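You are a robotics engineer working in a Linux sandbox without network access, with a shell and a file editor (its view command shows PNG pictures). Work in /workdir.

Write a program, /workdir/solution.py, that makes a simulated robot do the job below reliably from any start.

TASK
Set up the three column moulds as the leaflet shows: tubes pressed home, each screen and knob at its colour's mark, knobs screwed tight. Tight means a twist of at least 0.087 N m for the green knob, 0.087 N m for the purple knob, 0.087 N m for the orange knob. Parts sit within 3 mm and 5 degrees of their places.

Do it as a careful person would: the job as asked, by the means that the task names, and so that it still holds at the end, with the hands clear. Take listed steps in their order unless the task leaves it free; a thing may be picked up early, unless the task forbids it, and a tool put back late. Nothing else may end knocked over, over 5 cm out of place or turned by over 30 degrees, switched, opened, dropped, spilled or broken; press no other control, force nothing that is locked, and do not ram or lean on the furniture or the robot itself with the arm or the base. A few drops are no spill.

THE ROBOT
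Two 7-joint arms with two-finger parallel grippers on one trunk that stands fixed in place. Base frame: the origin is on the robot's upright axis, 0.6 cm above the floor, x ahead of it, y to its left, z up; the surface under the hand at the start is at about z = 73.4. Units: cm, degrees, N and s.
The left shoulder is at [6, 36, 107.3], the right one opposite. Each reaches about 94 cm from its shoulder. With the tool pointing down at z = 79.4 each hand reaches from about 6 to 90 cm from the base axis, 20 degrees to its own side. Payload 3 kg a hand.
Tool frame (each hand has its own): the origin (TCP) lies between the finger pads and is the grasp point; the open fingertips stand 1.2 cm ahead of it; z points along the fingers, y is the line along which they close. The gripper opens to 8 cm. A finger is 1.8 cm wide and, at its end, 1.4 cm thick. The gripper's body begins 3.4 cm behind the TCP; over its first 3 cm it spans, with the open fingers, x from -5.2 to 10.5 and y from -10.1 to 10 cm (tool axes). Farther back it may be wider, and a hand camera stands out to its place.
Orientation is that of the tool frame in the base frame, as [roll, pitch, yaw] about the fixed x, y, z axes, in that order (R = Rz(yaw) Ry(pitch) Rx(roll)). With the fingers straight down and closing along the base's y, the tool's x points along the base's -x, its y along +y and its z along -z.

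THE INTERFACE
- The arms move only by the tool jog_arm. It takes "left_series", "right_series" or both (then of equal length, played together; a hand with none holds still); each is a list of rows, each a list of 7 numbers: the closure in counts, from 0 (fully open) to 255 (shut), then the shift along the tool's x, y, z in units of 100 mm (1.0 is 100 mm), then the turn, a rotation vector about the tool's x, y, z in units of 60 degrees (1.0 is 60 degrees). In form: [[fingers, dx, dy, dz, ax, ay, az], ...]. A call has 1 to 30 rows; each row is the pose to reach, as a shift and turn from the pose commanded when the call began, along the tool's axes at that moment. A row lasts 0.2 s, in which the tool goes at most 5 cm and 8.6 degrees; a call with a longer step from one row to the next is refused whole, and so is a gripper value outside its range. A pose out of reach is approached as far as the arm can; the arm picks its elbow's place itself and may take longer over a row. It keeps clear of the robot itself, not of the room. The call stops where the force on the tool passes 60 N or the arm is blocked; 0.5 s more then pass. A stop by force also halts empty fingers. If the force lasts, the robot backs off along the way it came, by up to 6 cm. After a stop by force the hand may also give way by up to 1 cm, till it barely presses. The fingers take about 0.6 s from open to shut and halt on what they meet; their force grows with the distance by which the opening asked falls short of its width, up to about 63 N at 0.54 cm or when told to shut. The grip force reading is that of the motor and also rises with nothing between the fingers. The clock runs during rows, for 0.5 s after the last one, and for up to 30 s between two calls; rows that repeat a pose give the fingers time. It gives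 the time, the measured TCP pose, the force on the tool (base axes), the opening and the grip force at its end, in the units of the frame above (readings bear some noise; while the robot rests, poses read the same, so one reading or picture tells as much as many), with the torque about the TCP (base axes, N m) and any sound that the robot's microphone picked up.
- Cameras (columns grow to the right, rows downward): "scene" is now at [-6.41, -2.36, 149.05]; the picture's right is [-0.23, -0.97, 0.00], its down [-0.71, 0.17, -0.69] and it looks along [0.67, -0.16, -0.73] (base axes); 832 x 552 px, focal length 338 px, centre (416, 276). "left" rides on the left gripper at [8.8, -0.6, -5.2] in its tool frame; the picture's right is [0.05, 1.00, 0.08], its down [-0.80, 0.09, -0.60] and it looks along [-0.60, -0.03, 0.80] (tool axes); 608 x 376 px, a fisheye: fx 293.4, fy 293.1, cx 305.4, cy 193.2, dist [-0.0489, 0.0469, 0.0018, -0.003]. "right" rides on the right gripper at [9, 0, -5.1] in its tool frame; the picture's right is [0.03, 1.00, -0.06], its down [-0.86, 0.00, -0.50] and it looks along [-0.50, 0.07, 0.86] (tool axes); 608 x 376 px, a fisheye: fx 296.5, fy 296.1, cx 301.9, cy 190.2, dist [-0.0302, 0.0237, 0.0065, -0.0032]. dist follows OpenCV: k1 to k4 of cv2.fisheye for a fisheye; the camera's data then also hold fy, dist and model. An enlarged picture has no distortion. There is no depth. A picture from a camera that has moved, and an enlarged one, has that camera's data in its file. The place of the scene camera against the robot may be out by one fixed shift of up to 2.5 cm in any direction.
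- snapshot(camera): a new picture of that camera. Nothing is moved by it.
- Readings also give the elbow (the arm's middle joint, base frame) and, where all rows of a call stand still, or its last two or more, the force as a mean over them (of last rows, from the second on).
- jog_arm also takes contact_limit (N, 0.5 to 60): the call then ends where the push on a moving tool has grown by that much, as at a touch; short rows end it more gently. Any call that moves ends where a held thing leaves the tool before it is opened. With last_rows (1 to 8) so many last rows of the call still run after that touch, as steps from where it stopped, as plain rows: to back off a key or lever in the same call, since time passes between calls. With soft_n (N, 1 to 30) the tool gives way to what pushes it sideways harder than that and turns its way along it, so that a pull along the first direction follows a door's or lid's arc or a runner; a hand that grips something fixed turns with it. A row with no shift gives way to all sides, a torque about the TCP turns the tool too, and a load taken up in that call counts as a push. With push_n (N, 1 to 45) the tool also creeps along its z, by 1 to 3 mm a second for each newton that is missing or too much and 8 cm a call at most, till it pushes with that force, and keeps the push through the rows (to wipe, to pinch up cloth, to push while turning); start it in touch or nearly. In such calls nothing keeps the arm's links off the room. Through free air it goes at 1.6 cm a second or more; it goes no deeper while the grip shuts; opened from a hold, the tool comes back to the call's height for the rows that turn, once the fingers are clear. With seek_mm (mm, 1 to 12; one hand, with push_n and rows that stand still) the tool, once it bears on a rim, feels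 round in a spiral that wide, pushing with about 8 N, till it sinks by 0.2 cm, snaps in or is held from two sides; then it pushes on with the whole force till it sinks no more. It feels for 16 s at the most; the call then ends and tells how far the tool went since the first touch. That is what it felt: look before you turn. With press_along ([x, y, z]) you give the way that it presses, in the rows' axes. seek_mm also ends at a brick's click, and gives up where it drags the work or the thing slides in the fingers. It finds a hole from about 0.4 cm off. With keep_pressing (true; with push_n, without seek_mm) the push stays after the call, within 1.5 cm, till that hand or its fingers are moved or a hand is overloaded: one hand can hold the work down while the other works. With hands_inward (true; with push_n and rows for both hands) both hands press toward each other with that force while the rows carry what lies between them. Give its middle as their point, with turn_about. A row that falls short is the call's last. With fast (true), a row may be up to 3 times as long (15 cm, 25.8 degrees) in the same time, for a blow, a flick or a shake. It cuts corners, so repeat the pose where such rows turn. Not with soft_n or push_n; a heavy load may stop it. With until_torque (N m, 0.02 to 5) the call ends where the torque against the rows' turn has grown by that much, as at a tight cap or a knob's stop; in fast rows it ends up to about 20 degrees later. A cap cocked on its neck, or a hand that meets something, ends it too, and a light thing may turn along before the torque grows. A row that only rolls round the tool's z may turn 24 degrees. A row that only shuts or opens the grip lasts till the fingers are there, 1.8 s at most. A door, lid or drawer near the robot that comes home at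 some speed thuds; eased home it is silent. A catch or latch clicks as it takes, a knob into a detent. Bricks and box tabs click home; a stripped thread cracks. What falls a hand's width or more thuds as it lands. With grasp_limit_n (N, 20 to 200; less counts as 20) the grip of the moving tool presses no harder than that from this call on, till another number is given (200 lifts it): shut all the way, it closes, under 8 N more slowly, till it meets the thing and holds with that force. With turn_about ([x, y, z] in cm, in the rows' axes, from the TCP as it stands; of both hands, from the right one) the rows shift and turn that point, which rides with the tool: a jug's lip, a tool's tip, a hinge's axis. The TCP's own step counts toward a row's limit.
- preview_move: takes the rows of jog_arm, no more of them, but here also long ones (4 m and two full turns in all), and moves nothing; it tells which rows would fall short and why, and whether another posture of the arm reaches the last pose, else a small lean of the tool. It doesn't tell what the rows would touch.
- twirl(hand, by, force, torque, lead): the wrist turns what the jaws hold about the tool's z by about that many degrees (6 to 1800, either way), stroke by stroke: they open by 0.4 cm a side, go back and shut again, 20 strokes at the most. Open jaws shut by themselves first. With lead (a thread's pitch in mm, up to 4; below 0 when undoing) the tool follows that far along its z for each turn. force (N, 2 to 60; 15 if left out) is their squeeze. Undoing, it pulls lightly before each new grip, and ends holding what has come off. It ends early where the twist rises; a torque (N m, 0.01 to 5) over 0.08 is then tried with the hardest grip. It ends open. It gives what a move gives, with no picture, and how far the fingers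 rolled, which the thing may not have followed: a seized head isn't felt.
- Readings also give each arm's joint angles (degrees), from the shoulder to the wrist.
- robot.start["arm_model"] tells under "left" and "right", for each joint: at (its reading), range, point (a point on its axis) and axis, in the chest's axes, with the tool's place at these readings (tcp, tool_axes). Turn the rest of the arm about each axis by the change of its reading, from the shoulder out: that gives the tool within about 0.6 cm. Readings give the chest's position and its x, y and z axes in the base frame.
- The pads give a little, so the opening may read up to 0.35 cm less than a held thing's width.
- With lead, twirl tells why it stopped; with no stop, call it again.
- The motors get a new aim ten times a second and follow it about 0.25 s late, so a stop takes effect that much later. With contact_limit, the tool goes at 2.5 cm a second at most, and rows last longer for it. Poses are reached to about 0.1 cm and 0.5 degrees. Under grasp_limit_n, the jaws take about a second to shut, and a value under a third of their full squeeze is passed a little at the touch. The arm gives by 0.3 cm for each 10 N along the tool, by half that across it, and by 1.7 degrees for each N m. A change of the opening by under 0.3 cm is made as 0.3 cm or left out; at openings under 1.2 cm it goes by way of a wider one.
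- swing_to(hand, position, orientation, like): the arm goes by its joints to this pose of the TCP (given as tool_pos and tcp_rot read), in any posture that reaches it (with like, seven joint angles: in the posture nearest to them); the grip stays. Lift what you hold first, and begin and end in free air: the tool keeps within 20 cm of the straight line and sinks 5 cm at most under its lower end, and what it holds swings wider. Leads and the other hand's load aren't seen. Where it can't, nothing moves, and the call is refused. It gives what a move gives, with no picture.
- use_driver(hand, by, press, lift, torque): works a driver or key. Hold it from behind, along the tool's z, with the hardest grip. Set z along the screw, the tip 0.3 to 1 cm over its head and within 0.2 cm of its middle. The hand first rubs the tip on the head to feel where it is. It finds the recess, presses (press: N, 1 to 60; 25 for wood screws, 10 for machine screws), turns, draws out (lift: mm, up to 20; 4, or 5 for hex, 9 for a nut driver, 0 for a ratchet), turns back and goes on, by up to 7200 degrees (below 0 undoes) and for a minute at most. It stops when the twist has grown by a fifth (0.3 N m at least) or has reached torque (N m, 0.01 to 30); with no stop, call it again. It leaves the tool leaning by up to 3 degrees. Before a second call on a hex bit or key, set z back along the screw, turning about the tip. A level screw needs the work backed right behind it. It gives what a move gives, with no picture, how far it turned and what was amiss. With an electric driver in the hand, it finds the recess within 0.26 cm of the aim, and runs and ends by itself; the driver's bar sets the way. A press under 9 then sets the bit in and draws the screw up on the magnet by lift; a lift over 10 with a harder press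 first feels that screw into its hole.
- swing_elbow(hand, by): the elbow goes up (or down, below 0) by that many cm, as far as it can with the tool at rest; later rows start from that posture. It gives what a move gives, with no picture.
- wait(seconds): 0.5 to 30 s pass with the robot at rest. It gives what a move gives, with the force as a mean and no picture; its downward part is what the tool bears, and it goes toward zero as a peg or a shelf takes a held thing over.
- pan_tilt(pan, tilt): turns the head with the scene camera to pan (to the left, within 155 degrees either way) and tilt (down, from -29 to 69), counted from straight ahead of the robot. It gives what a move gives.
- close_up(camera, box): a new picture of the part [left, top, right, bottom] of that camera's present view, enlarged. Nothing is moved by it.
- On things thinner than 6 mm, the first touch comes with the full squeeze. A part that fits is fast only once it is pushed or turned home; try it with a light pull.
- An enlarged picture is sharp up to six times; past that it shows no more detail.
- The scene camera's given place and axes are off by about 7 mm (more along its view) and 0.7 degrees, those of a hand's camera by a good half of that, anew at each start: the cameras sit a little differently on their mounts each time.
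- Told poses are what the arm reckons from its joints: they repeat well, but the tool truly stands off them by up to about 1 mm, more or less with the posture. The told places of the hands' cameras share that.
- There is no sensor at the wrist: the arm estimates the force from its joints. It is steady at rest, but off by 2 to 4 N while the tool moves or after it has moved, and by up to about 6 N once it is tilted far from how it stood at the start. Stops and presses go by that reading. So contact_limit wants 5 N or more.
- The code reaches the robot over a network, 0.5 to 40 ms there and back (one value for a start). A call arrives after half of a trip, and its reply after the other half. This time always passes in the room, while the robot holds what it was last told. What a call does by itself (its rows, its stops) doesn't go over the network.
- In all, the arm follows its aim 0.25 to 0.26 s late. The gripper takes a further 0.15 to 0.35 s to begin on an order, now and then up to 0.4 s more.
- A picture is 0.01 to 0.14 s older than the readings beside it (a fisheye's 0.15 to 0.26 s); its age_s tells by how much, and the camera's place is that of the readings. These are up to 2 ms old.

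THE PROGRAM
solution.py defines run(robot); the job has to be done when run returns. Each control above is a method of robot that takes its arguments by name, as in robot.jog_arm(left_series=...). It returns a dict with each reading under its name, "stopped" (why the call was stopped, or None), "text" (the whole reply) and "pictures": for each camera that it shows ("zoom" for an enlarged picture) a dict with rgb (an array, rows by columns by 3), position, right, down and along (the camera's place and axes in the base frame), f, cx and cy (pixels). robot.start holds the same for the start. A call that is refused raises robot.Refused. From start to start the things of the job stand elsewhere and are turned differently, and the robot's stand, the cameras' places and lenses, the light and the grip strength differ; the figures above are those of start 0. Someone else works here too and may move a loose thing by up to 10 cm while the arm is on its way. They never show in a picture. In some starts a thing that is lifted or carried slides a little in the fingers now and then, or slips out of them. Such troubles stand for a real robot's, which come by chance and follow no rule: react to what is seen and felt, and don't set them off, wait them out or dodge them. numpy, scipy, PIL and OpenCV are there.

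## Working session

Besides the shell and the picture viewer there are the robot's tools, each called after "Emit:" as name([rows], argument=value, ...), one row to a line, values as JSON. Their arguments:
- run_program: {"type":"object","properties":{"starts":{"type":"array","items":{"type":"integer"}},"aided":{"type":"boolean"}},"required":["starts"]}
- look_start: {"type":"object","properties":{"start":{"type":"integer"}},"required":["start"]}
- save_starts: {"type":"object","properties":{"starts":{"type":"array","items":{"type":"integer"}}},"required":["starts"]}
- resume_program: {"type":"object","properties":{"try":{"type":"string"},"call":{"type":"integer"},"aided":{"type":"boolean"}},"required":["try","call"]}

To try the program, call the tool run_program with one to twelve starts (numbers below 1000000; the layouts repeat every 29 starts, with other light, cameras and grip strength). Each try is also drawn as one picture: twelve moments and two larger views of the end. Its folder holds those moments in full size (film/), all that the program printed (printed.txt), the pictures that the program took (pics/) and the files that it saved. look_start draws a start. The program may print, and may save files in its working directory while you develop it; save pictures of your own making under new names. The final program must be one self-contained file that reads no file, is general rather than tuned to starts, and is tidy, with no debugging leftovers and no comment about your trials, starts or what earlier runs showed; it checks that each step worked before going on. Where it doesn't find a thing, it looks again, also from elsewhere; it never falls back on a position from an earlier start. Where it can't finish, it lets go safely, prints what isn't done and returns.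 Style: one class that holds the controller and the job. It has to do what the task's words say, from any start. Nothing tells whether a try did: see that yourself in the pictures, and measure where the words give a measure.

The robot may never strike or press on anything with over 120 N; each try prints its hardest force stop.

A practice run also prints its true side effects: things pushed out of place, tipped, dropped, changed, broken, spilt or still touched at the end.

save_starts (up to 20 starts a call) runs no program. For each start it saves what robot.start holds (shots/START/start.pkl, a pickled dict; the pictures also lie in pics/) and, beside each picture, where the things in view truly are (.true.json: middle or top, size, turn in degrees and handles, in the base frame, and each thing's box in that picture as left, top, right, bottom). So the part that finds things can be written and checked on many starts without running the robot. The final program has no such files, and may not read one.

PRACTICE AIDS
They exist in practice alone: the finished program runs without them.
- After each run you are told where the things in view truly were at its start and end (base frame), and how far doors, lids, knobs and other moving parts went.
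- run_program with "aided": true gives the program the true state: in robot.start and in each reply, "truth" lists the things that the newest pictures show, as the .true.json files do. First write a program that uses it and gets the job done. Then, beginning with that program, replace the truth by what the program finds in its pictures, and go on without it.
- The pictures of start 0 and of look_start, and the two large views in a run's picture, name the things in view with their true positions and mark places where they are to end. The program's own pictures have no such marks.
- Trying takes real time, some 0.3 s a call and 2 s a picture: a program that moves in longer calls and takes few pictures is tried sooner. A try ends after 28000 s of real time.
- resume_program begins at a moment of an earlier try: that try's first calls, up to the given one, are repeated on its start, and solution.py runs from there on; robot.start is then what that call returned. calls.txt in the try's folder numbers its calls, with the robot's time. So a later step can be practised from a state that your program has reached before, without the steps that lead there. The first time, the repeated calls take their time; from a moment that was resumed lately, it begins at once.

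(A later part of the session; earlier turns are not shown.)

```bash
cd /workdir && sed -n 331,900p src/d_job.py; cat src/z_dev.py
```

```text
        """The cheapest hand, grasp and goal (pose, seat or None) for a part, or None."""
        grasps, best = grasps_for(part.kind, self.size), None
        makeshift = grasps[:, 0] != grasps[0, 0]
        origins = [part.pose]
        if part.kind == "tube" and abs(part.pose[2, 2]) < 0.9:
            origins.append(part.pose @ frame(SHAPES["tube"]["height"] * self.size * UP, (0, 180, 0)))
        for hand, origin in itertools.product(self.arms, origins):
            picks = self.pick_stances(hand, part, origin, self.obstacles(part))
            picks.cost += self.chance.random(picks.cost.shape) * min(len(self.doubted), 3) * 0.5
            for rank, (goal, seat) in enumerate(goals):
                usable = np.flatnonzero(np.isfinite(picks.cost).any(1) & ~(makeshift & bool(seat)))
                obstacles = self.obstacles(part, *(seat.parts.values() if seat else ()))
                if not len(usable) or box_distance(raised(goal, [0.2]), part_boxes(part.kind, self.size), obstacles) < 0:
                    continue
                places = stances(self.arms[hand], goal, grasps[usable], self.rises_for(part.kind, seat),
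                                 self.gap_for(part.kind, picking=False), obstacles, self.table, 26 if seat else 60)
                costs = picks.cost[usable].min(1) + 1.5 * places.cost.min(1) + 2 * makeshift[usable]
                k = costs.argmin()
                cost = costs[k] + 3 * (hand == "left") + (0 if seat else 0.5 * rank)
                if cost < (best.cost if best else np.inf):
                    stance = usable[k], picks.cost[usable[k]].argmin()
                    best = Record(cost=cost, hand=hand, part=part, origin=origin, goal=goal, seat=seat,
                                  pick=picks.tools[stance], room=picks.room[stance],
                                  place=places.tools[k, places.cost[k].argmin()])
        return best

    def plan_stroke(self, seat):
        """The hand, first tool pose and angle of the best clear stroke round a knob."""
        pose = self.home_of("knob", seat)
        grasps = grid([1.7 * self.size], [sign * lean for lean in LEANS if lean < 40 for sign in (-1, 1)])
        best = Record(cost=np.inf)
        for hand, arm in self.arms.items():
            around = stances(arm, pose, grasps, (0, HOVER), self.gap_for("knob", picking=False),
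                             self.obstacles(*seat.parts.values()), self.table, 40)
            for angle in range(45, 271, 15):
                least = np.min([np.roll(around.room, k, axis=1) for k in range(int(angle / AZIMUTH_STEP) + 1)], axis=0)
                costs = 600 / angle + abs(grasps[:, 1:]) / 8 + 1.5 * np.clip(1.5 - least, 0, 2) ** 2 + (hand == "left")
                costs[(least <= 0) | (grasps[:, 1:] != 0) & (angle > 195)] = np.inf
                k = np.unravel_index(costs.argmin(), costs.shape)
                if costs[k] < best.cost:
                    best = Record(cost=costs[k], hand=hand, tool=around.tools[k], angle=angle)
        if best.cost == np.inf:
            raise Setback(f"there is no room to turn the {seat.colour} knob")
        return best

    def free_spots(self, part, keep_free=()):
        """Places on the bare table that the right hand reaches easily, the roomiest first."""
        obstacles = np.vstack([self.obstacles(part), *keep_free])
        tall = np.vstack([obstacles[obstacles[:, 2] > self.table + 6.5], np.zeros(3)])
        clear, clear_above = (cKDTree(points[:, :2]).query(self.bare[:, :2])[0] for points in (obstacles, tall))
        reach = np.linalg.norm((self.bare - self.arms["right"].shoulder)[:, :2], axis=1)
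        carry = np.linalg.norm((self.bare - part.pose[:3, 3])[:, :2], axis=1)
        merit = 20 + np.minimum(clear, 8) + np.minimum(clear_above, 14) / 2 - abs(reach - 62) / 6 - carry / 12
        merit[(clear < SHAPES[part.kind]["radius"] + 1.5) | (reach > 75) | (carry < 5) & (part.pose[2, 2] > 0.9)] = 0
        return [pose[:3, 3] for pose in peaks(merit, frame(self.bare), 6, 7)]

    def home_of(self, kind, seat):
        return frame(seat.position + STEPS[kind].seat * self.size * UP)

    def heights_for(self, kind, seat):
        """How far over its goal a part first meets the column, and from how far over it the hand looks."""
        entry = STEPS[kind].entry * self.size if seat else 0
        return entry, entry + (4.5 if kind == "guide" or not seat else 3.0)

    def rises_for(self, kind, seat):
        return (0, HOVER, self.heights_for(kind, seat)[1])

    def gap_for(self, kind, picking):
        return min(STEPS[kind].width * self.size + (2.2 if picking else 1.3), FULL_GAP)

    def fitted(self):
        return [part for seat in self.seats for part in seat.parts.values()]

    def parts(self):
        return self.loose + self.fitted()

    def points_of(self, part):
        return apply(part.pose, surface(part.kind, self.size))

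    def obstacles(self, *ignored):
        return np.vstack([self.fixtures] + [self.points_of(part) for part in self.parts()
                                            if not any(part is other for other in ignored)])

    # Seeing

    def find_seats(self):
        """Finds the base plate, calibrates the cameras on its rings and reads the colour marks."""
        for hand in self.arms:
            self.park(hand)
        self.call("pan_tilt", pan=-12, tilt=42)
        self.call("wait", seconds=0.5)
        self.lenses["scene"] = self.call("snapshot", camera="scene")["pictures"]["scene"]
        for middle in grid((78, 62, 94), (-16, 4, -36), [self.table]):
            view = self.look("scene", middle + grid((-15, 15), (-28, 28), (0, 3)))
            plate = find_plate(view, middle, (14, 26), self.size)
            if plate is not None:
                break
        else:
            raise Setback("the base plate was not found")
        seen = [("scene", view, ring_poses(*plate, self.size))]
        eye = view.pose[:3, 3]
        size = self.size * (eye[2] - self.table) / (eye[2] - plate[2])
        guess = np.r_[eye + (plate[:3] - eye) * size / self.size, plate[3], size]
        for hand, viewpoints in VIEWPOINTS.items():
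            for offset, azimuth, lean in viewpoints:
                self.follow(hand, sweep(self.arms[hand], self.tool(hand), pointing(guess[:3] + offset, azimuth, lean)))
                view = self.look(hand, guess[:3] + grid((-7, 7), (-17, 17), [2]))
                plate = find_plate(view, guess[:3], (8, 18), size)
                if plate is not None:
                    seen.append((hand, view, ring_poses(*plate, size)))
            self.park(hand)
        if len(seen) < 4:
            raise Setback("the hands' cameras did not find the base plate")
        plate, corrections = calibrate(seen, guess)
        self.corrections.update(corrections)
        self.table, self.size = plate[2], plate[4]
        self.log_calibration(seen, plate)  #dev
        rings = ring_poses(*plate)
        self.plate = rings[1]
        view = self.look("scene", apply(rings, grid((PLATE.front, PLATE.back), (-4, 4), [PLATE.top])).reshape(-1, 3))
        label = grid(PLATE.label + span(0.6, 0.2), span(2.3, 0.2), [PLATE.top])
        tones = [tone_at(view, points) for points in apply(rings, label)]
        colours = max(itertools.permutations(HUES), key=lambda order: sum(map(hue_match, tones, order)))
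        self.log('colours', colours, [round(hue_match(t, c), 2) for t, c in zip(tones, colours)])  #dev
        self.seats = [Record(position=ring[:3, 3], colour=colour, parts={}, pressed=False, tight=False, tries=0)
                      for ring, colour in zip(rings, colours)]

    def survey(self):
        """Finds all parts that are not fitted yet: from the head, then from the hands while some are missing."""
        wanted = Counter((kind, seat.colour if kind in COLOURED else None)
                         for seat in self.seats for kind in STEPS if kind not in seat.parts)
        tiles = grid(*(np.linspace(*limits, 2 * count + 1)[1::2] for limits, count in ((WORK_AREA.x, 2), (WORK_AREA.y, 4))))
        half = (tiles[-1] - tiles[0]) / (2, 6) + 0.5
        tiles = np.c_[tiles, np.full(len(tiles), self.table)]
        extent = grid((-half[0] - 1, half[0] + 1), (-half[1] - 2, half[1] + 2), (0, 12))
        sightings = [found for seat in self.seats if next_kind(seat) in self.dropped for found in self.find_on(seat)]

        def search(view, tile, kinds, fallen):
            step = 0.45 if fallen else 0.3
            spots = self.resting_points(tile + grid(span(half[0], step), span(half[1], step), [0]))
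            if fallen and self.bare is not None:
                spots = spots[cKDTree(self.bare).query(spots)[0] < 7]
            for kind in kinds if len(spots) else ():
                view.blockers = self.blockers("scene", *self.loose)
                rests = fallen_poses(kind, self.size) if fallen else [np.eye(4)]
                sightings.extend(found for found in find_parts(view, kind, self.size, spots, rests, step)
                                 if not overlaps(found, self.fitted(), self.size))
            self.loose = self.sort_out(sightings, wanted)
            return {kind for kind, _ in wanted - Counter((part.kind, part.colour) for part in self.loose)}

        views = [self.look("scene", tile + extent) for tile in tiles]
        missing = set()
        for view, tile in zip(views, tiles):
            missing = search(view, tile, {kind for kind, _ in wanted}, fallen=False)
        suspects = missing | self.dropped & {kind for kind, _ in wanted}
        for view, tile in zip(views, tiles):
            missing = search(view, tile, suspects, fallen=True)
        if self.bare is None:
            self.map_fixtures()
        for tile in tiles:
            if not missing:
                break
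            hand = "left" if tile[1] > 10 else "right"
            outward = (tile - self.arms[hand].shoulder) * (1, 1, 0)
            place = tile - unit(outward) * max(10, np.linalg.norm(outward) - 70) + 30 * UP
            try:
                self.travel(hand, pointing(place, np.degrees(np.arctan2(outward[1], outward[0])), 0))
            except Setback:
                continue
            view = self.look(hand, tile + extent)
            search(view, tile, missing, fallen=False)
            missing = search(view, tile, missing, fallen=True)
        self.log_survey(missing)  #dev
        for seat, part in itertools.product(self.seats, self.loose):
            if self.sits_home(part, seat) and (part.kind != "tube" or seat.pressed):
                seat.parts[part.kind] = part
                self.loose = [other for other in self.loose if other is not part]

    def resting_points(self, spots):
        """The spots, lifted onto the plate where they lie within it."""
        x, y, _ = apply(np.linalg.inv(self.plate), spots).T
        return spots + np.outer((x > PLATE.front) & (x < PLATE.back) & (abs(y) < PLATE.side), PLATE.top * self.size * UP)

    def sort_out(self, sightings, wanted):
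        """The best sightings that do not overlap each other, as many of each sort as are wanted."""
        def trust(sighting):
            axis = axis_of(sighting, self.size)
            return sighting.support - 0.1 * sum(abs(axis_of(part, self.size) - axis).max() < 1
                                                for part in self.doubted if part.kind == sighting.kind)

        distinct = []
        for sighting in sorted(sightings, key=lambda one: (0.4 - trust(one)) * one.length ** 0.7):
            if trust(sighting) > 0.36 and not overlaps(sighting, distinct, self.size):
                distinct.append(sighting)
        distinct.sort(key=trust, reverse=True)
        return [part for sort, count in wanted.items()
                for part in [one for one in distinct if (one.kind, one.colour) == sort][:count]]

    def map_fixtures(self):
        """Notes the plate, the leaflet and whatever else stands on the table, and where the table is bare."""
        plate = apply(self.plate, grid(np.linspace(PLATE.front, PLATE.back, 8), np.linspace(-PLATE.side, PLATE.side, 21),
                                       [PLATE.top]))
        view = self.look("scene", grid((WORK_AREA.x[0], 170), (WORK_AREA.y[0] - 5, WORK_AREA.y[1] + 10), [self.table]))
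        known = [self.points_of(part) for part in self.parts()] + [np.vstack([plate + UP, plate - PLATE.top * UP])]
        self.bare, walls = map_table(view, self.table, known)
        self.fixtures = np.vstack([plate, walls[in_work_area(walls, 8)]])

    def find_fitted(self, camera, seat):
        """The sighting of a mould's next part in its place, or None."""
        part = self.next_part(seat)
        found = self.examine(camera, part, (STEPS[part.kind].play / 2,) * 2 + (0, 0, 0, 0))
        return found if found and self.sits_home(found, seat) else None

    def find_on(self, seat):
        """What the head sees of a mould's next part, in its place or caught on the way there."""
        found = self.find_fitted("scene", seat) or self.examine("scene", self.next_part(seat, 0.8),
                                                                (0.1, 0.1, 0.4, 4, 4, 0))
        return [found] if found else []

    def next_part(self, seat, height=0.0):
        kind = next_kind(seat)
        return Record(kind=kind, colour=seat.colour if kind in COLOURED else None,
                      pose=raised(self.home_of(kind, seat), height))

    def sits_home(self, part, seat):
        miss = part.pose[:3, 3] - self.home_of(part.kind, seat)[:3, 3]
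        return (part.kind == next_kind(seat) and np.linalg.norm(miss) < STEPS[part.kind].play
                and angle_between(part.pose[:3, 2], UP) < 3)

    def examine(self, camera, part, spread):
        """A close look at a part: its sighting near where it is thought to be, or None."""
        shape = scaled_shape(part.kind, self.size)
        view = self.look(camera, (self.points_of(part)[:, None] + circle(2 * spread[0] + 0.5, 0, 4)).reshape(-1, 3))
        view.blockers = self.blockers(camera, part)
        found = locate(view, shape, part.pose, spread)
        found.kind, found.colour = part.kind, part.colour
        self.log_fit('examine ' + part.kind, found, part.pose)  #dev
        return found if is_convincing(found) else None

    def blockers(self, camera, *ignored):
        """What may hide a part from a camera: the other parts and that hand's fingers."""
        parts = self.parts() + ([self.held.part] if self.held else [])
        blockers = [(part.pose, scaled_shape(part.kind, self.size).solids) for part in parts
                    if not any(part is other for other in ignored)]
        if camera in self.arms:
            for side in (-1, 1):
                finger = self.tool(camera) @ frame((0, side * (self.gap(camera) / 2 + 0.9), 0))
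                blockers.append((finger, [(-1, 1.25, -3.4, 1.25)]))
        return blockers

    def look(self, camera, points):
        """An enlarged picture that takes in the points."""
        lens = self.lenses[camera]
        pose = told_pose(lens)
        if camera in self.arms:
            self.call("wait", seconds=0.5)
            pose = self.tool(camera) @ self.mounts[camera]
        box = picture_box(lens, pose @ self.corrections[camera], points)
        return make_view(self.call("close_up", camera=camera, box=box)["pictures"]["zoom"], self.corrections[camera])

    # Moving

    def call(self, control, **arguments):
        try:
            reply = getattr(self.robot, control)(**arguments)
        except self.robot.Refused as refusal:
            raise Setback(f"{control} was refused ({refusal})") from refusal
        self.state.update(reply)
        self.snaps += any("heard" in line and "snap" in line for line in reply["text"].splitlines())
        self.log_call(control, reply)  #dev
        return reply

    def tool(self, hand):
        turn = Rotation.from_euler("xyz", self.state[f"{hand}_tcp_rot"], degrees=True)
        return frame(self.state[f"{hand}_tool_pos"], turn.as_rotvec(degrees=True))

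    def gap(self, hand):
        return self.state[f"{hand}_finger_gap"]

    def force(self, hand):
        return self.state[f"{hand}_ft_force"][2]

    def jog(self, hand, rows, **options):
        """Runs rows of shifts and turns; gives the reason if they were stopped."""
        closure = round(255 * (1 - float(self.openings[hand]) / FULL_GAP))
        series = [[closure, *row] for row in (rows / np.repeat((10, 60), 3)).tolist()]
        stopped = self.call("jog_arm", **{f"{hand}_series": series}, **options)["stopped"]
        if self.held and self.held.hand == hand:
            kind = self.held.part.kind
            if "left the tool" in (stopped or "") or self.gap(hand) < 0.35 * STEPS[kind].width:
                self.held = None
                self.dropped.add(kind)
                raise Setback(f"the {kind} slipped out of the fingers")
        return stopped

    def jog_through(self, hand, poses, **options):
        for some in np.array_split(within_reach(self.arms[hand], poses), (len(poses) + 23) // 24):
            steps = np.linalg.inv(self.tool(hand)) @ some
            stopped = self.jog(hand, np.c_[steps[:, :3, 3], turn_of(steps)], **options)
            if stopped or np.linalg.norm(self.tool(hand)[:3, 3] - some[-1, :3, 3]) > 1.2:
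                return stopped or "it fell short"
        return None

    def follow(self, hand, poses):
        stopped = self.jog_through(hand, poses)
        if stopped:
            raise Setback(f"the {hand} arm stopped, as {stopped}")

    def settle(self, hand, goal, within=0.05):
        """Goes straight to a pose nearby, and corrects what is left over."""
        for _ in range(2):
            miss = np.linalg.inv(self.tool(hand)) @ goal
            if max(np.linalg.norm(miss[:3, 3]), np.linalg.norm(turn_of(miss)[:2]) / 6) > within:
                self.follow(hand, np.vstack([straight(self.tool(hand), goal, 1.2), [goal]]))

    def feel_toward(self, hand, goal, step):
        """Goes down to a pose till it meets something; gives the height that is left."""
        self.jog_through(hand, straight(self.tool(hand), goal, step), contact_limit=8)
        return self.tool(hand)[2, 3] - goal[2, 3]

    def push(self, hand, rows, force, **options):
        self.jog(hand, rows, push_n=force, press_along=(-self.tool(hand)[2, :3]).tolist(), **options)

    def unload(self, hand, idle):
        """Takes back what the arm has given under a downward push."""
        back = max(self.force(hand) - idle, 0) * ARM_GIVE * self.tool(hand)[2, :3]
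        self.jog(hand, np.outer((1, 1), np.r_[back, 0, 0, 0]))

    def set_fingers(self, hand, gap, **options):
        self.openings[hand] = gap
        self.jog(hand, np.zeros((1, 6)), **options)

    def travel(self, hand, goal):
        """Takes a hand to a pose along a clear way, with the other hand out of the way."""
        self.park(next(other for other in self.arms if other != hand))
        self.follow(hand, self.way_to(hand, goal))

    def way_to(self, hand, goal):
        holding = self.held and self.held.hand == hand
        load = (part_boxes(self.held.part.kind, self.size), self.held.pose) if holding else None
        path = route(self.arms[hand], self.tool(hand), goal, max(self.gap(hand), self.openings[hand]),
                     self.obstacles(), self.table, load)
        if path is None:
            raise Setback(f"there is no clear way for the {hand} hand")
        return path

    def is_parked(self, hand):
        return np.linalg.norm(self.tool(hand)[:3, 3] - PARKING[hand][0]) < 3

    def park(self, hand):
        if not self.is_parked(hand):
            self.follow(hand, self.way_to(hand, pointing(*PARKING[hand], 0)))
#DEVMETHODS


def run(robot):
    MouldSetter(robot).run()

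    ncall = 0
    logfile = None

    def log(self, *a):
        if self.logfile is None:
            self.logfile = open('log.txt', 'w')
            np.set_printoptions(precision=2, suppress=True, linewidth=200)
        self.logfile.write('[%d %.0f] ' % (self.ncall, self.state['t']) + ' '.join(str(x) for x in a) + '\n')
        self.logfile.flush()

    def log_call(self, control, reply):
        self.ncall += 1
        for l in reply['text'].split('\n'):
            if control in ('jog_arm', 'wait') and not l.startswith(('left_', 'right_', 'chest', 'head', 't:', 'right joints', 'left joints')) and 'as much as was asked' not in l and 'stops so far' not in l and l.strip():
                self.log('   >', l[:260])

    def log_state(self, h, tag):
        st = self.state
        self.log('  ', tag, st[h + '_tool_pos'], 'F', st[h + '_ft_force'], 'M', st[h + '_wrist_torque'], 'gap', st[h + '_finger_gap'], 'q', [round(x) for x in st[h + '_joint angles']])

    def log_fit(self, tag, found, pose, pivot=None):
        R = np.eye(3) if pivot is None else pivot[:3, :3]
        near = min(self.seats, key=lambda s: np.linalg.norm(s.position[:2] - pose[:2, 3]))
        d = found.pose[:3, 3] - near.position
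        self.log('  ', tag, 'sup %.2f vis %.2f' % (found.support, found.visible), 'd', (found.pose[:3, 3] - pose[:3, 3]) @ R,
                 'turn', turn_onto(pose[:3, 2], found.pose[:3, 2]) @ R, *(('seat', d / (1, 1, self.size)) if np.hypot(*d[:2]) < 2 and pivot is None else ()))

    def dump(self):
        import pickle
        keep = {k: v for k, v in self.__dict__.items() if k not in ('robot', 'logfile', 'state', 'lenses')}
        keep['lenses'] = {c: {k: (np.shape(v) if k == 'rgb' else v) for k, v in p.items()} for c, p in self.lenses.items()}
        keep['state'] = {k: v for k, v in self.state.items() if k != 'pictures'}
        pickle.dump(keep, open('state_%04d.pkl' % self.ncall, 'wb'))

    def log_move(self, m):
        def t(T):
            return '%s tilt %.0f roll %.0f' % (T[:3, 3], angle_between(T[:3, 2], -UP), posture(self.arms[m.hand], T[None]).roll[0] + 45 * self.arms[m.hand].side)
        self.dump()
        self.log('MOVE', m.part.kind, m.part.colour, m.hand, '->', m.seat.colour if m.seat else 'table', 'cost %.1f room %.2f' % (m.cost, m.room), t(m.pick), '=>', t(m.place))

    def log_calibration(self, seen, plate):
        self.log('CAL', len(seen), plate[:4], 'size %.4f' % plate[4], {c: np.r_[T[:3, 3], turn_of(T)] for c, T in self.corrections.items()})

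    def log_survey(self, missing):
        self.log('SURVEY missing', missing, '; '.join('%s %s %s %.2f%s' % (p.colour or '', p.kind, p.pose[:2, 3].round(1), p.support, '' if p.pose[2, 2] > 0.9 else ' FALLEN %s' % p.pose[:3, 2]) for p in self.loose))
```

```bash
cd /workdir && cat tools/lg.sh && grep -n "TWIST\|stroke" runs/017_start16/log.txt runs/017_start18/log.txt runs/017_start1/log.txt runs/017_start4/log.txt | cut -c1-150
```

```text
#!/bin/bash
# lg.sh run from to
awk -F'[][ ]' -v a=$2 -v b=$3 '$2>=a && $2<=b' /workdir/runs/$1/log.txt | sed 's/  */ /g; s/ M \[[^]]*\]//; s/ q \[.*//; s/ turn \[ *-\?0\. -\?0\. -\?0\.\]//' | cut -c1-${4:-170}
runs/017_start16/log.txt:123:[336 522] stroke right 270 [-0. -0. -1.]
runs/017_start16/log.txt:169:[442 689] TWIST 0.216 push 31 top 20.06 sank 0.02
runs/017_start16/log.txt:185:[483 745] stroke right 270 [-0. -0. -1.]
runs/017_start16/log.txt:231:[589 913] TWIST 0.118 push 26 top 20.08 sank 0.00
runs/017_start16/log.txt:249:[623 957] TWIST 0.062 push 26 top 20.08 sank 0.00
runs/017_start16/log.txt:267:[657 1002] TWIST 0.043 push 26 top 20.07 sank 0.01
runs/017_start16/log.txt:285:[691 1045] TWIST 0.093 push 26 top 20.07 sank 0.00
runs/017_start16/log.txt:293:[711 1075] stroke right 105 [ 0.02  0.1  -0.99]
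runs/017_start16/log.txt:397:[941 1439] TWIST 0.153 push 26 top 20.09 sank 0.00
runs/017_start16/log.txt:431:[1002 1516] TWIST 0.143 push 26 top 20.08 sank 0.01
runs/017_start18/log.txt:152:[422 645] stroke right 270 [-0. -0. -1.]
runs/017_start18/log.txt:198:[535 821] TWIST 0.123 push 26 top 20.08 sank 0.00
runs/017_start18/log.txt:216:[570 866] TWIST 0.054 push 26 top 20.07 sank 0.01
runs/017_start18/log.txt:234:[605 911] TWIST 0.035 push 26 top 20.08 sank -0.01
runs/017_start18/log.txt:252:[638 955] TWIST 0.020 push 26 top 20.08 sank 0.00
runs/017_start18/log.txt:270:[673 1000] TWIST 0.007 push 26 top 20.07 sank 0.01
runs/017_start18/log.txt:288:[708 1046] TWIST 0.040 push 26 top 20.07 sank 0.00
runs/017_start18/log.txt:306:[743 1091] TWIST 0.010 push 26 top 20.08 sank -0.01
runs/017_start18/log.txt:313:[760 1102] stroke right 270 [-0. -0. -1.]
runs/017_start18/log.txt:359:[865 1282] TWIST 0.036 push 26 top 20.08 sank -0.01
runs/017_start18/log.txt:377:[900 1328] TWIST 0.033 push 26 top 20.08 sank 0.00
runs/017_start18/log.txt:395:[931 1369] TWIST 0.089 push 26 top 20.07 sank 0.01
runs/017_start18/log.txt:413:[964 1412] TWIST 0.040 push 26 top 20.07 sank 0.00
runs/017_start18/log.txt:431:[996 1454] TWIST 0.052 push 26 top 20.08 sank -0.02
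runs/017_start18/log.txt:449:[1029 1498] TWIST 0.044 push 26 top 20.06 sank 0.03
runs/017_start18/log.txt:467:[1062 1541] TWIST 0.035 push 26 top 20.07 sank -0.01
runs/017_start18/log.txt:474:[1079 1552] stroke right 270 [-0. -0. -1.]
runs/017_start18/log.txt:520:[1181 1729] TWIST 0.028 push 26 top 20.07 sank 0.03
runs/017_start18/log.txt:538:[1213 1771] TWIST 0.050 push 26 top 20.10 sank -0.04
runs/017_start18/log.txt:556:[1248 1817] TWIST 0.080 push 26 top 20.07 sank 0.04
runs/017_start18/log.txt:574:[1283 1862] TWIST 0.082 push 26 top 20.08 sank -0.02
runs/017_start18/log.txt:592:[1316 1906] TWIST 0.088 push 26 top 20.08 sank 0.01
runs/017_start18/log.txt:600:[1338 1939] stroke right 270 [-0. -0. -1.]
runs/017_start18/log.txt:646:[1446 2111] TWIST 0.146 push 26 top 20.08 sank 0.02
runs/017_start18/log.txt:664:[1481 2155] TWIST 0.154 push 26 top 20.10 sank -0.02
runs/017_start18/log.txt:672:[1502 2186] stroke right 120 [ 0.01  0.1  -0.99]
runs/017_start18/log.txt:767:[1713 2539] TWIST 0.107 push 26 top 20.09 sank -0.01
runs/017_start18/log.txt:801:[1772 2619] TWIST 0.106 push 26 top 20.12 sank -0.03
runs/017_start18/log.txt:835:[1830 2696] TWIST 0.122 push 26 top 20.07 sank 0.05
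runs/017_start18/log.txt:869:[1889 2775] TWIST 0.084 push 26 top 20.10 sank -0.03
runs/017_start18/log.txt:903:[1948 2853] TWIST 0.151 push 26 top 20.08 sank 0.02
runs/017_start1/log.txt:116:[351 567] stroke right 270 [-0. -0. -1.]
runs/017_start1/log.txt:162:[459 741] TWIST 0.132 push 31 top 20.14 sank 0.01
runs/017_start1/log.txt:180:[494 787] TWIST 0.112 push 31 top 20.15 sank -0.01
runs/017_start1/log.txt:198:[528 832] TWIST 0.128 push 31 top 20.15 sank 0.00
runs/017_start1/log.txt:206:[550 865] stroke right 270 [-0. -0. -1.]
runs/017_start1/log.txt:252:[660 1041] TWIST 0.224 push 31 top 20.15 sank 0.00
runs/017_start1/log.txt:260:[682 1073] stroke right 90 [ 0.11  0.18 -0.98]
runs/017_start1/log.txt:384:[954 1484] TWIST 0.088 push 31 top 20.16 sank -0.03
runs/017_start1/log.txt:426:[1026 1576] TWIST 0.106 push 31 top 20.14 sank 0.02
runs/017_start1/log.txt:468:[1096 1665] TWIST 0.124 push 31 top 20.14 sank 0.00
runs/017_start4/log.txt:131:[351 538] stroke right 270 [-0. -0. -1.]
runs/017_start4/log.txt:177:[461 710] TWIST 0.168 push 36 top 20.17 sank 0.03
runs/017_start4/log.txt:195:[493 752] TWIST 0.306 push 45 top 20.17 sank 0.00
runs/017_start4/log.txt:203:[513 781] stroke right 270 [-0. -0. -1.]
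runs/017_start4/log.txt:249:[621 951] TWIST 0.158 push 36 top 20.15 sank 0.03
runs/017_start4/log.txt:267:[655 995] TWIST 0.234 push 45 top 20.17 sank -0.02
runs/017_start4/log.txt:275:[677 1027] stroke right 90 [ 0.12  0.17 -0.98]
runs/017_start4/log.txt:399:[946 1422] TWIST 0.220 push 36 top 20.16 sank 0.03
```

```bash
cd /workdir && grep -n "still\|turned 36\|turned 31\|turned 26\|regrip" runs/017_start16/log.txt | cut -c1-170 | sed -n 8,60p
```

```text
145:[390 616]    regrip [79.7, -13.0, 93.16] F [-0.4, 0.3, -0.3] M [-0.06, 0.04, 0.02] gap 2.65 q [0, 55, 30, 61, -25, 70, -169]
148:[396 627]    regrip [79.71, -13.01, 93.06] F [-1.5, 1.2, -0.4] M [-0.22, -0.05, -0.04] gap 2.65 q [0, 55, 29, 61, -25, 70, -170]
152:[414 653]    regrip [79.62, -13.02, 93.13] F [-0.7, 2.1, -0.8] M [-0.36, -0.07, -0.05] gap 2.65 q [0, 55, 29, 60, -25, 71, -170]
153:[415 654]    still 36 [79.84, -12.94, 93.14] F [-3.6, -1.2, 24.5] M [-0.22, 0.08, -0.1] gap 2.65 q [0, 55, 29, 61, -26, 70, -170]
154:[416 657]    turned 36 [79.91, -12.75, 92.48] F [-4.7, -0.4, 35.2] M [-0.36, 0.28, 0.28] gap 2.67 q [16, 52, 3, 62, -3, 66, -13]
155:[417 658]    turned 36 [79.91, -12.8, 92.48] F [-4.0, -0.5, 32.2] M [-0.52, -0.03, -0.02] gap 2.67 q [18, 52, -1, 61, 0, 66, 7]
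156:[418 658]    turned 36 [79.9, -12.85, 92.46] F [-2.8, -1.2, 32.0] M [-0.7, 0.26, 0.18] gap 2.67 q [20, 52, -4, 62, 2, 66, 26]
157:[419 659]    turned 36 [79.9, -12.92, 92.46] F [-0.3, 0.6, 30.1] M [-1.06, 0.36, 0.26] gap 2.67 q [22, 52, -7, 61, 5, 67, 46]
158:[420 660]    turned 36 [79.88, -12.93, 92.47] F [-1.4, -1.0, 34.6] M [-0.35, 0.4, 0.07] gap 2.67 q [24, 52, -11, 61, 8, 67, 66]
159:[421 661]    turned 36 [79.86, -12.89, 92.47] F [-0.8, -0.6, 32.0] M [-0.36, 0.56, 0.16] gap 2.67 q [25, 53, -14, 60, 11, 68, 85]
160:[426 668]    regrip [79.62, -12.89, 93.17] F [1.1, 0.5, -3.1] M [-0.05, 0.05, -0.07] gap 2.65 q [1, 55, 29, 60, -25, 71, -170]
161:[427 669]    still 31 [79.86, -12.82, 93.19] F [-5.4, -1.2, 25.6] M [-0.22, -0.04, -0.15] gap 2.65 q [1, 55, 29, 60, -25, 70, -170]
162:[428 672]    turned 31 [79.93, -12.72, 92.99] F [-0.8, 0.0, 31.0] M [-0.26, 0.2, 0.22] gap 2.65 q [16, 51, 3, 61, -2, 67, -12]
163:[429 673]    turned 31 [79.9, -12.73, 92.99] F [-3.8, -0.9, 29.8] M [-0.32, 0.02, 0.2] gap 2.65 q [18, 51, 0, 62, 0, 66, 7]
164:[430 673]    turned 31 [79.95, -12.77, 92.97] F [-5.3, 0.9, 30.8] M [-0.36, -0.23, 0.04] gap 2.67 q [20, 51, -4, 61, 3, 66, 26]
165:[431 674]    turned 31 [79.91, -12.76, 92.94] F [-5.1, -1.6, 31.1] M [0.02, -0.1, 0.16] gap 2.67 q [22, 51, -7, 62, 6, 66, 46]
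166:[432 675]    turned 31 [79.94, -12.74, 92.94] F [-2.2, -0.5, 29.7] M [-0.05, 0.15, 0.16] gap 2.67 q [24, 52, -10, 61, 9, 67, 66]
167:[433 676]    turned 31 [79.84, -12.74, 92.76] F [-3.4, -1.5, 28.9] M [-0.22, 0.16, 0.21] gap 2.71 q [26, 52, -14, 61, 12, 67, 86]
186:[488 755]    regrip [80.36, -23.06, 93.1] F [-0.1, 0.8, -0.6] M [-0.16, 0.07, 0.07] gap 2.67 q [-6, 49, 24, 69, -20, 66, -171]
189:[495 767]    regrip [80.34, -23.03, 93.23] F [0.6, 1.4, 0.2] M [-0.31, 0.18, -0.07] gap 2.67 q [-7, 49, 26, 69, -22, 66, -170]
192:[502 779]    regrip [80.36, -23.06, 93.06] F [-0.3, 1.1, -1.4] M [-0.35, -0.06, 0.03] gap 2.67 q [-8, 50, 28, 69, -23, 66, -169]
195:[509 791]    regrip [80.32, -22.98, 93.18] F [-2.4, 0.2, -2.8] M [-0.26, -0.15, -0.19] gap 2.67 q [-8, 50, 29, 69, -23, 67, -169]
198:[515 802]    regrip [80.37, -22.98, 93.11] F [-0.2, 1.0, -1.4] M [-0.23, -0.12, -0.07] gap 2.67 q [-9, 50, 29, 69, -24, 67, -169]
201:[522 815]    regrip [80.33, -23.01, 93.21] F [-0.2, -0.4, -0.1] M [-0.06, -0.01, -0.03] gap 2.65 q [-9, 50, 29, 69, -24, 67, -169]
204:[528 826]    regrip [80.37, -22.99, 93.16] F [0.5, 0.5, -1.4] M [-0.3, -0.04, -0.05] gap 2.65 q [-9, 50, 29, 69, -24, 67, -169]
207:[535 838]    regrip [80.36, -22.99, 93.17] F [-0.3, 0.8, 0.0] M [-0.31, 0.12, 0.04] gap 2.65 q [-9, 50, 30, 69, -24, 67, -169]
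210:[543 851]    regrip [80.38, -22.99, 93.18] F [-1.8, -0.6, -1.3] M [0.07, -0.29, -0.13] gap 2.65 q [-9, 50, 30, 69, -24, 67, -169]
214:[559 875]    regrip [80.33, -23.0, 93.12] F [0.1, 0.6, -0.1] M [-0.29, 0.06, -0.02] gap 2.65 q [-9, 50, 30, 69, -24, 67, -169]
215:[560 876]    still 31 [80.56, -22.91, 93.13] F [-3.8, 0.2, 25.4] M [-0.25, -0.03, -0.01] gap 2.65 q [-9, 50, 29, 69, -24, 66, -169]
216:[561 879]    turned 31 [80.65, -22.82, 92.77] F [-3.0, 0.5, 29.5] M [-0.13, 0.15, 0.2] gap 2.67 q [9, 46, 2, 70, -1, 62, -14]
217:[562 880]    turned 31 [80.64, -22.85, 92.72] F [-3.5, 2.5, 28.8] M [-0.26, -0.05, 0.01] gap 2.67 q [11, 46, -2, 70, 2, 62, 6]
218:[563 881]    turned 31 [80.62, -22.87, 92.63] F [-1.7, 1.6, 29.9] M [-0.36, 0.04, 0.1] gap 2.67 q [14, 47, -5, 70, 4, 62, 26]
219:[564 881]    turned 31 [80.62, -22.92, 92.53] F [-1.4, 0.0, 29.5] M [-0.17, 0.13, 0.13] gap 2.67 q [16, 47, -9, 70, 7, 62, 45]
220:[565 882]    turned 31 [80.61, -22.89, 92.52] F [-4.0, 0.6, 26.3] M [-0.4, 0.01, -0.04] gap 2.65 q [18, 47, -12, 70, 10, 63, 65]
221:[566 883]    turned 31 [80.62, -22.89, 92.52] F [-3.4, 0.9, 27.8] M [-0.27, -0.04, 0.17] gap 2.67 q [20, 48, -16, 70, 13, 63, 84]
222:[571 890]    regrip [80.35, -22.98, 93.15] F [0.0, 1.0, -1.6] M [-0.2, 0.02, -0.06] gap 2.65 q [-9, 50, 29, 69, -24, 67, -168]
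223:[572 891]    still 26 [80.53, -22.91, 93.14] F [-2.4, 1.5, 21.7] M [-0.35, 0.09, 0.02] gap 2.65 q [-9, 50, 29, 69, -24, 66, -168]
224:[573 894]    turned 26 [80.58, -22.93, 93.06] F [-2.6, 0.9, 26.2] M [-0.27, 0.01, 0.05] gap 2.65 q [9, 46, 2, 70, -1, 63, -13]
225:[574 895]    turned 26 [80.6, -22.91, 93.06] F [-4.9, 1.1, 25.4] M [-0.31, -0.16, 0.08] gap 2.65 q [11, 47, -2, 69, 1, 63, 6]
226:[575 896]    turned 26 [80.61, -22.89, 93.05] F [-3.2, 3.3, 25.8] M [-0.37, 0.04, 0.05] gap 2.65 q [14, 47, -5, 69, 4, 63, 26]
227:[576 896]    turned 26 [80.61, -22.95, 93.04] F [-3.6, 3.2, 24.7] M [-0.64, -0.02, 0.16] gap 2.65 q [16, 47, -9, 70, 7, 63, 46]
228:[577 897]    turned 26 [80.61, -22.91, 93.04] F [-3.1, 2.4, 27.0] M [-0.41, 0.07, 0.15] gap 2.65 q [18, 47, -12, 69, 10, 64, 65]
229:[578 898]    turned 26 [80.59, -22.9, 93.02] F [-1.9, 3.0, 26.0] M [-0.39, 0.07, 0.06] gap 2.65 q [20, 48, -16, 70, 13, 64, 84]
232:[592 917]    regrip [80.36, -23.02, 93.05] F [-0.1, 1.5, -0.8] M [-0.36, 0.08, -0.02] gap 2.65 q [-9, 50, 29, 69, -24, 66, -169]
233:[593 918]    still 26 [80.54, -23.01, 93.03] F [-4.6, -1.8, 21.6] M [-0.14, -0.24, -0.04] gap 2.65 q [-9, 50, 29, 69, -24, 66, -169]
234:[594 921]    turned 26 [80.6, -22.87, 93.01] F [-4.1, 1.0, 25.2] M [-0.33, -0.13, -0.06] gap 2.65 q [9, 46, 2, 70, -1, 63, -14]
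235:[595 922]    turned 26 [80.58, -22.87, 93.0] F [-2.6, 1.0, 27.3] M [-0.42, -0.1, 0.05] gap 2.65 q [11, 46, -2, 70, 2, 62, 6]
236:[596 923]    turned 26 [80.64, -22.89, 92.99] F [-2.7, 2.3, 25.0] M [-0.4, -0.01, 0.19] gap 2.67 q [14, 47, -5, 70, 4, 63, 26]
237:[597 924]    turned 26 [80.58, -22.89, 92.98] F [-1.5, 0.5, 27.5] M [-0.5, 0.04, 0.16] gap 2.67 q [16, 47, -9, 70, 7, 63, 45]
238:[598 924]    turned 26 [80.6, -22.88, 92.97] F [-3.2, -0.1, 26.3] M [-0.2, -0.13, -0.06] gap 2.67 q [18, 47, -12, 70, 10, 63, 64]
239:[599 925]    turned 26 [80.62, -22.86, 92.97] F [-3.5, 1.3, 25.9] M [-0.22, 0.06, 0.03] gap 2.67 q [20, 48, -16, 70, 13, 63, 84]
240:[604 932]    regrip [80.32, -22.98, 93.13] F [1.8, 0.5, 0.1] M [-0.1, 0.17, -0.03] gap 2.65 q [-9, 50, 29, 69, -24, 67, -169]
241:[605 933]    still 26 [80.47, -22.97, 93.12] F [-1.9, 0.6, 21.1] M [-0.26, 0.01, 0.07] gap 2.65 q [-9, 50, 29, 69, -24, 66, -169]
```

```bash
cd /workdir && grep -h "heard" runs/017_start18/log.txt runs/017_start16/log.txt | cut -c1-140; sed -n 152,216p runs/017_start18/log.txt | sed 's/  */ /g; s/ q \[.*//' | cut -c1-130
```

```text
[149 231]    > heard: snap
[182 272]    > heard: snap
[234 352]    > heard: snap
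[122 188]    > heard: snap
[152 227]    > heard: snap
[185 272]    > heard: snap
[422 645] stroke right 270 [-0. -0. -1.]
[427 655] regrip [80.04, -25.97, 93.96] F [1.0, 1.2, -0.3] M [-0.28, 0.0, -0.01] gap 2.72
[428 659] turned 15 [80.09, -25.94, 93.84] F [-0.7, 0.9, 14.0] M [-0.12, 0.25, -0.29] gap 2.72
[429 660] turned 15 [80.11, -25.87, 93.81] F [-0.8, -0.4, 15.9] M [0.03, 0.42, -0.09] gap 2.72
[434 667] regrip [80.06, -25.95, 93.98] F [2.1, 1.9, -1.4] M [-0.39, 0.05, -0.12] gap 2.72
[435 671] turned 15 [80.18, -25.88, 93.78] F [0.7, -0.3, 15.6] M [-0.36, 0.04, -0.21] gap 2.72
[436 672] turned 15 [80.2, -25.88, 93.77] F [-0.4, -0.6, 14.8] M [-0.19, 0.08, -0.15] gap 2.72
[441 679] regrip [79.94, -25.85, 94.03] F [1.6, 1.1, -0.5] M [-0.31, 0.09, -0.11] gap 2.72
[442 683] turned 15 [80.02, -25.84, 93.89] F [0.1, -1.2, 15.2] M [-0.08, 0.17, -0.32] gap 2.72
[443 684] turned 15 [80.03, -25.89, 93.88] F [-0.4, -0.3, 15.2] M [0.05, 0.16, -0.07] gap 2.72
[448 691] regrip [80.0, -25.85, 93.91] F [1.8, 1.6, -1.6] M [-0.26, 0.14, -0.21] gap 2.72
[449 695] turned 15 [80.12, -25.83, 93.72] F [2.2, -1.4, 16.1] M [0.09, 0.23, 0.06] gap 2.72
[450 696] turned 15 [80.08, -25.9, 93.7] F [1.0, 0.4, 14.6] M [-0.33, 0.22, -0.07] gap 2.72
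[455 703] regrip [79.95, -25.97, 94.0] F [0.9, 0.1, -0.1] M [-0.13, -0.01, -0.19] gap 2.72
[456 707] turned 15 [80.13, -26.04, 93.79] F [1.1, -0.8, 14.4] M [-0.3, 0.34, -0.27] gap 2.72
[457 708] turned 15 [80.07, -25.87, 93.79] F [0.8, 0.7, 14.7] M [-0.31, 0.24, -0.11] gap 2.72
[462 715] regrip [80.02, -25.92, 93.96] F [1.4, -0.6, 0.9] M [-0.03, 0.07, -0.13] gap 2.72
[463 719] turned 15 [80.07, -25.94, 93.81] F [-1.0, 0.9, 13.9] M [-0.13, 0.0, -0.08] gap 2.72
[464 720] turned 15 [80.04, -25.89, 93.8] F [-0.3, -1.0, 16.4] M [-0.36, -0.03, -0.12] gap 2.72
[470 728] regrip [79.99, -25.86, 93.92] F [1.3, -0.6, 2.1] M [-0.25, -0.01, -0.07] gap 2.72
[471 732] turned 15 [80.16, -25.88, 93.67] F [1.0, -1.0, 14.3] M [-0.11, -0.05, -0.06] gap 2.72
[472 733] turned 15 [80.17, -25.88, 93.66] F [0.5, 0.6, 15.8] M [-0.39, 0.2, -0.19] gap 2.72
[478 741] regrip [79.99, -25.85, 93.96] F [1.0, 1.2, -0.9] M [-0.07, -0.04, -0.19] gap 2.72
[479 745] turned 15 [80.14, -25.93, 93.81] F [0.1, 1.1, 14.6] M [-0.2, 0.22, -0.13] gap 2.72
[480 746] turned 15 [80.14, -25.91, 93.8] F [-2.0, -0.3, 14.8] M [-0.19, 0.11, -0.24] gap 2.72
[485 753] regrip [80.0, -25.98, 93.95] F [1.0, 0.9, -0.8] M [-0.18, -0.04, 0.02] gap 2.72
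[486 757] turned 15 [80.15, -26.02, 93.81] F [-0.2, -0.1, 16.1] M [-0.07, 0.22, -0.06] gap 2.72
[487 758] turned 15 [80.11, -25.99, 93.81] F [1.3, 0.6, 14.4] M [-0.3, 0.27, -0.11] gap 2.72
[497 772] top [80.05, -25.86, 95.28] F [1.3, 0.9, 9.2] M [-0.17, 0.19, -0.27] gap 0.0
[503 779] regrip [80.01, -25.97, 93.96] F [1.8, 1.0, 0.7] M [-0.18, 0.09, -0.07] gap 2.72
[504 780] still 36 [80.28, -25.83, 93.87] F [-0.6, 0.6, 27.0] M [-0.1, -0.03, -0.19] gap 2.72
[505 783] turned 36 [80.3, -25.93, 93.06] F [0.8, -0.1, 33.7] M [-0.35, 0.32, -0.02] gap 2.8
[506 784] turned 36 [80.32, -25.86, 93.04] F [-1.4, 0.4, 32.5] M [-0.35, 0.16, 0.06] gap 2.8
[507 785] turned 36 [80.25, -25.93, 93.02] F [1.2, -1.1, 32.4] M [-0.15, 0.35, 0.08] gap 2.8
[508 786] turned 36 [80.25, -25.95, 93.01] F [-0.2, -0.3, 28.7] M [-0.22, 0.1, -0.12] gap 2.8
[509 786] turned 36 [80.29, -25.94, 92.99] F [-0.6, -0.3, 32.7] M [-0.28, 0.16, -0.04] gap 2.8
[510 787] turned 36 [80.25, -25.96, 92.99] F [-1.4, -0.8, 30.8] M [-0.24, 0.31, -0.05] gap 2.8
[516 796] regrip [79.98, -25.91, 93.91] F [1.6, -0.3, -0.8] M [-0.15, 0.13, -0.19] gap 2.72
[517 797] still 31 [80.2, -25.85, 93.83] F [0.0, 0.4, 23.4] M [-0.14, 0.03, -0.18] gap 2.72
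[518 800] turned 31 [80.18, -25.78, 93.41] F [1.1, 0.7, 27.3] M [-0.17, -0.02, -0.08] gap 2.72
[519 801] turned 31 [80.2, -25.8, 93.27] F [1.5, 0.3, 27.1] M [-0.29, 0.08, 0.0] gap 2.76
[520 802] turned 31 [80.25, -25.81, 93.21] F [1.5, 1.0, 27.8] M [-0.25, 0.19, -0.17] gap 2.72
[521 802] turned 31 [80.19, -25.89, 93.25] F [0.2, -0.3, 24.1] M [-0.24, 0.07, -0.03] gap 2.72
[522 803] turned 31 [80.19, -25.82, 93.21] F [-1.8, -0.7, 26.5] M [-0.39, 0.23, 0.01] gap 2.72
[523 804] turned 31 [80.15, -25.91, 93.22] F [0.8, -0.6, 26.4] M [-0.23, 0.33, 0.15] gap 2.72
[533 819] top [80.06, -25.91, 95.28] F [2.3, -0.3, 10.5] M [-0.16, 0.16, -0.25] gap 0.0
[535 821] TWIST 0.123 push 26 top 20.08 sank 0.00
[538 824] regrip [79.98, -25.91, 93.97] F [1.7, 1.4, 1.0] M [-0.32, 0.22, -0.17] gap 2.72
[539 826] still 26 [80.19, -25.86, 93.93] F [0.6, 1.1, 22.6] M [-0.24, 0.22, -0.18] gap 2.72
[540 829] turned 26 [80.21, -25.81, 93.78] F [1.1, 0.7, 23.1] M [-0.12, -0.22, -0.12] gap 2.72
[541 830] turned 26 [80.22, -25.76, 93.77] F [-0.3, 0.7, 26.3] M [-0.08, 0.09, -0.14] gap 2.72
[542 830] turned 26 [80.23, -25.82, 93.76] F [1.5, 1.3, 26.5] M [-0.37, 0.11, -0.05] gap 2.72
[543 831] turned 26 [80.26, -25.86, 93.74] F [0.9, 0.4, 27.0] M [-0.13, -0.07, -0.02] gap 2.72
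[544 832] turned 26 [80.2, -25.78, 93.74] F [0.8, 1.3, 26.1] M [-0.38, 0.02, -0.17] gap 2.72
[545 833] turned 26 [80.17, -25.82, 93.73] F [0.9, 0.3, 25.8] M [-0.29, 0.21, -0.08] gap 2.72
[550 840] regrip [80.08, -25.94, 94.01] F [0.8, 1.6, 0.6] M [-0.33, -0.04, -0.21] gap 2.72
[551 841] still 26 [80.24, -25.83, 93.91] F [-0.3, 0.5, 22.3] M [-0.13, -0.04, -0.1] gap 2.72
[552 844] turned 26 [80.3, -25.81, 93.81] F [1.4, 2.9, 25.5] M [-0.34, 0.2, -0.19] gap 2.72
[553 845] turned 26 [80.29, -25.77, 93.79] F [0.3, 0.8, 25.6] M [-0.13, -0.08, 0.03] gap 2.72
[554 846] turned 26 [80.34, -25.8, 93.78] F [-0.3, 0.3, 24.3] M [-0.31, 0.22, -0.12] gap 2.72
[555 847] turned 26 [80.29, -25.79, 93.76] F [1.9, -0.6, 25.1] M [-0.24, 0.34, 0.01] gap 2.72
[556 848] turned 26 [80.25, -25.82, 93.76] F [-0.7, -0.4, 28.5] M [-0.14, 0.14, -0.07] gap 2.72
[557 849] turned 26 [80.28, -25.86, 93.75] F [0.0, 0.6, 26.1] M [-0.33, 0.07, -0.12] gap 2.72
[567 864] top [80.1, -25.85, 95.27] F [0.6, 0.2, 10.2] M [-0.21, 0.07, -0.13] gap 0.0
[570 866] TWIST 0.054 push 26 top 20.07 sank 0.01
```

```bash
cd /workdir && ls runs/017_start18 | head -30; cat runs/017_start18/printed.txt | head -30; ls runs | tr '\n' ' '
```

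```text
calls.txt
film
film.png
log.txt
pics
printed.txt
solution.py
state_0042.pkl
state_0062.pkl
state_0082.pkl
state_0100.pkl
state_0122.pkl
state_0155.pkl
state_0188.pkl
state_0210.pkl
state_0240.pkl
state_0259.pkl
state_0278.pkl
state_0297.pkl
state_0316.pkl
state_0337.pkl
state_0357.pkl
state_0379.pkl
state_0402.pkl
state_1317.pkl
state_1482.pkl
Looking again: the orange knob did not get tight.
Looking again: the orange knob did not get tight.
The orange knob is tight, with a twist of about 0.09 N m.
The purple knob is tight, with a twist of about 0.15 N m.
The green knob is tight, with a twist of about 0.15 N m.
All three moulds are set up.
002_start1 003_start1 004_start0 005_start0 005_start1 005_start12 005_start18 005_start2 005_start3 005_start4 005_start5 005_start6 005_start7 005_start8 005_start9 006_start0 007_start0 008_start0 009_start0 010_start0 011_start0 012_start0 013_start0 013_start10 013_start2 014_start2 015_start0 015_start1 015_start10 015_start11 015_start13 015_start14 015_start15 015_start17 015_start19 015_start6 015_start7 015_start8 016_start11 017_start1 017_start11 017_start12 017_start15 017_start16 017_start18 017_start3 017_start4 017_start5 017_start6 017_start7 017_start9 
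```

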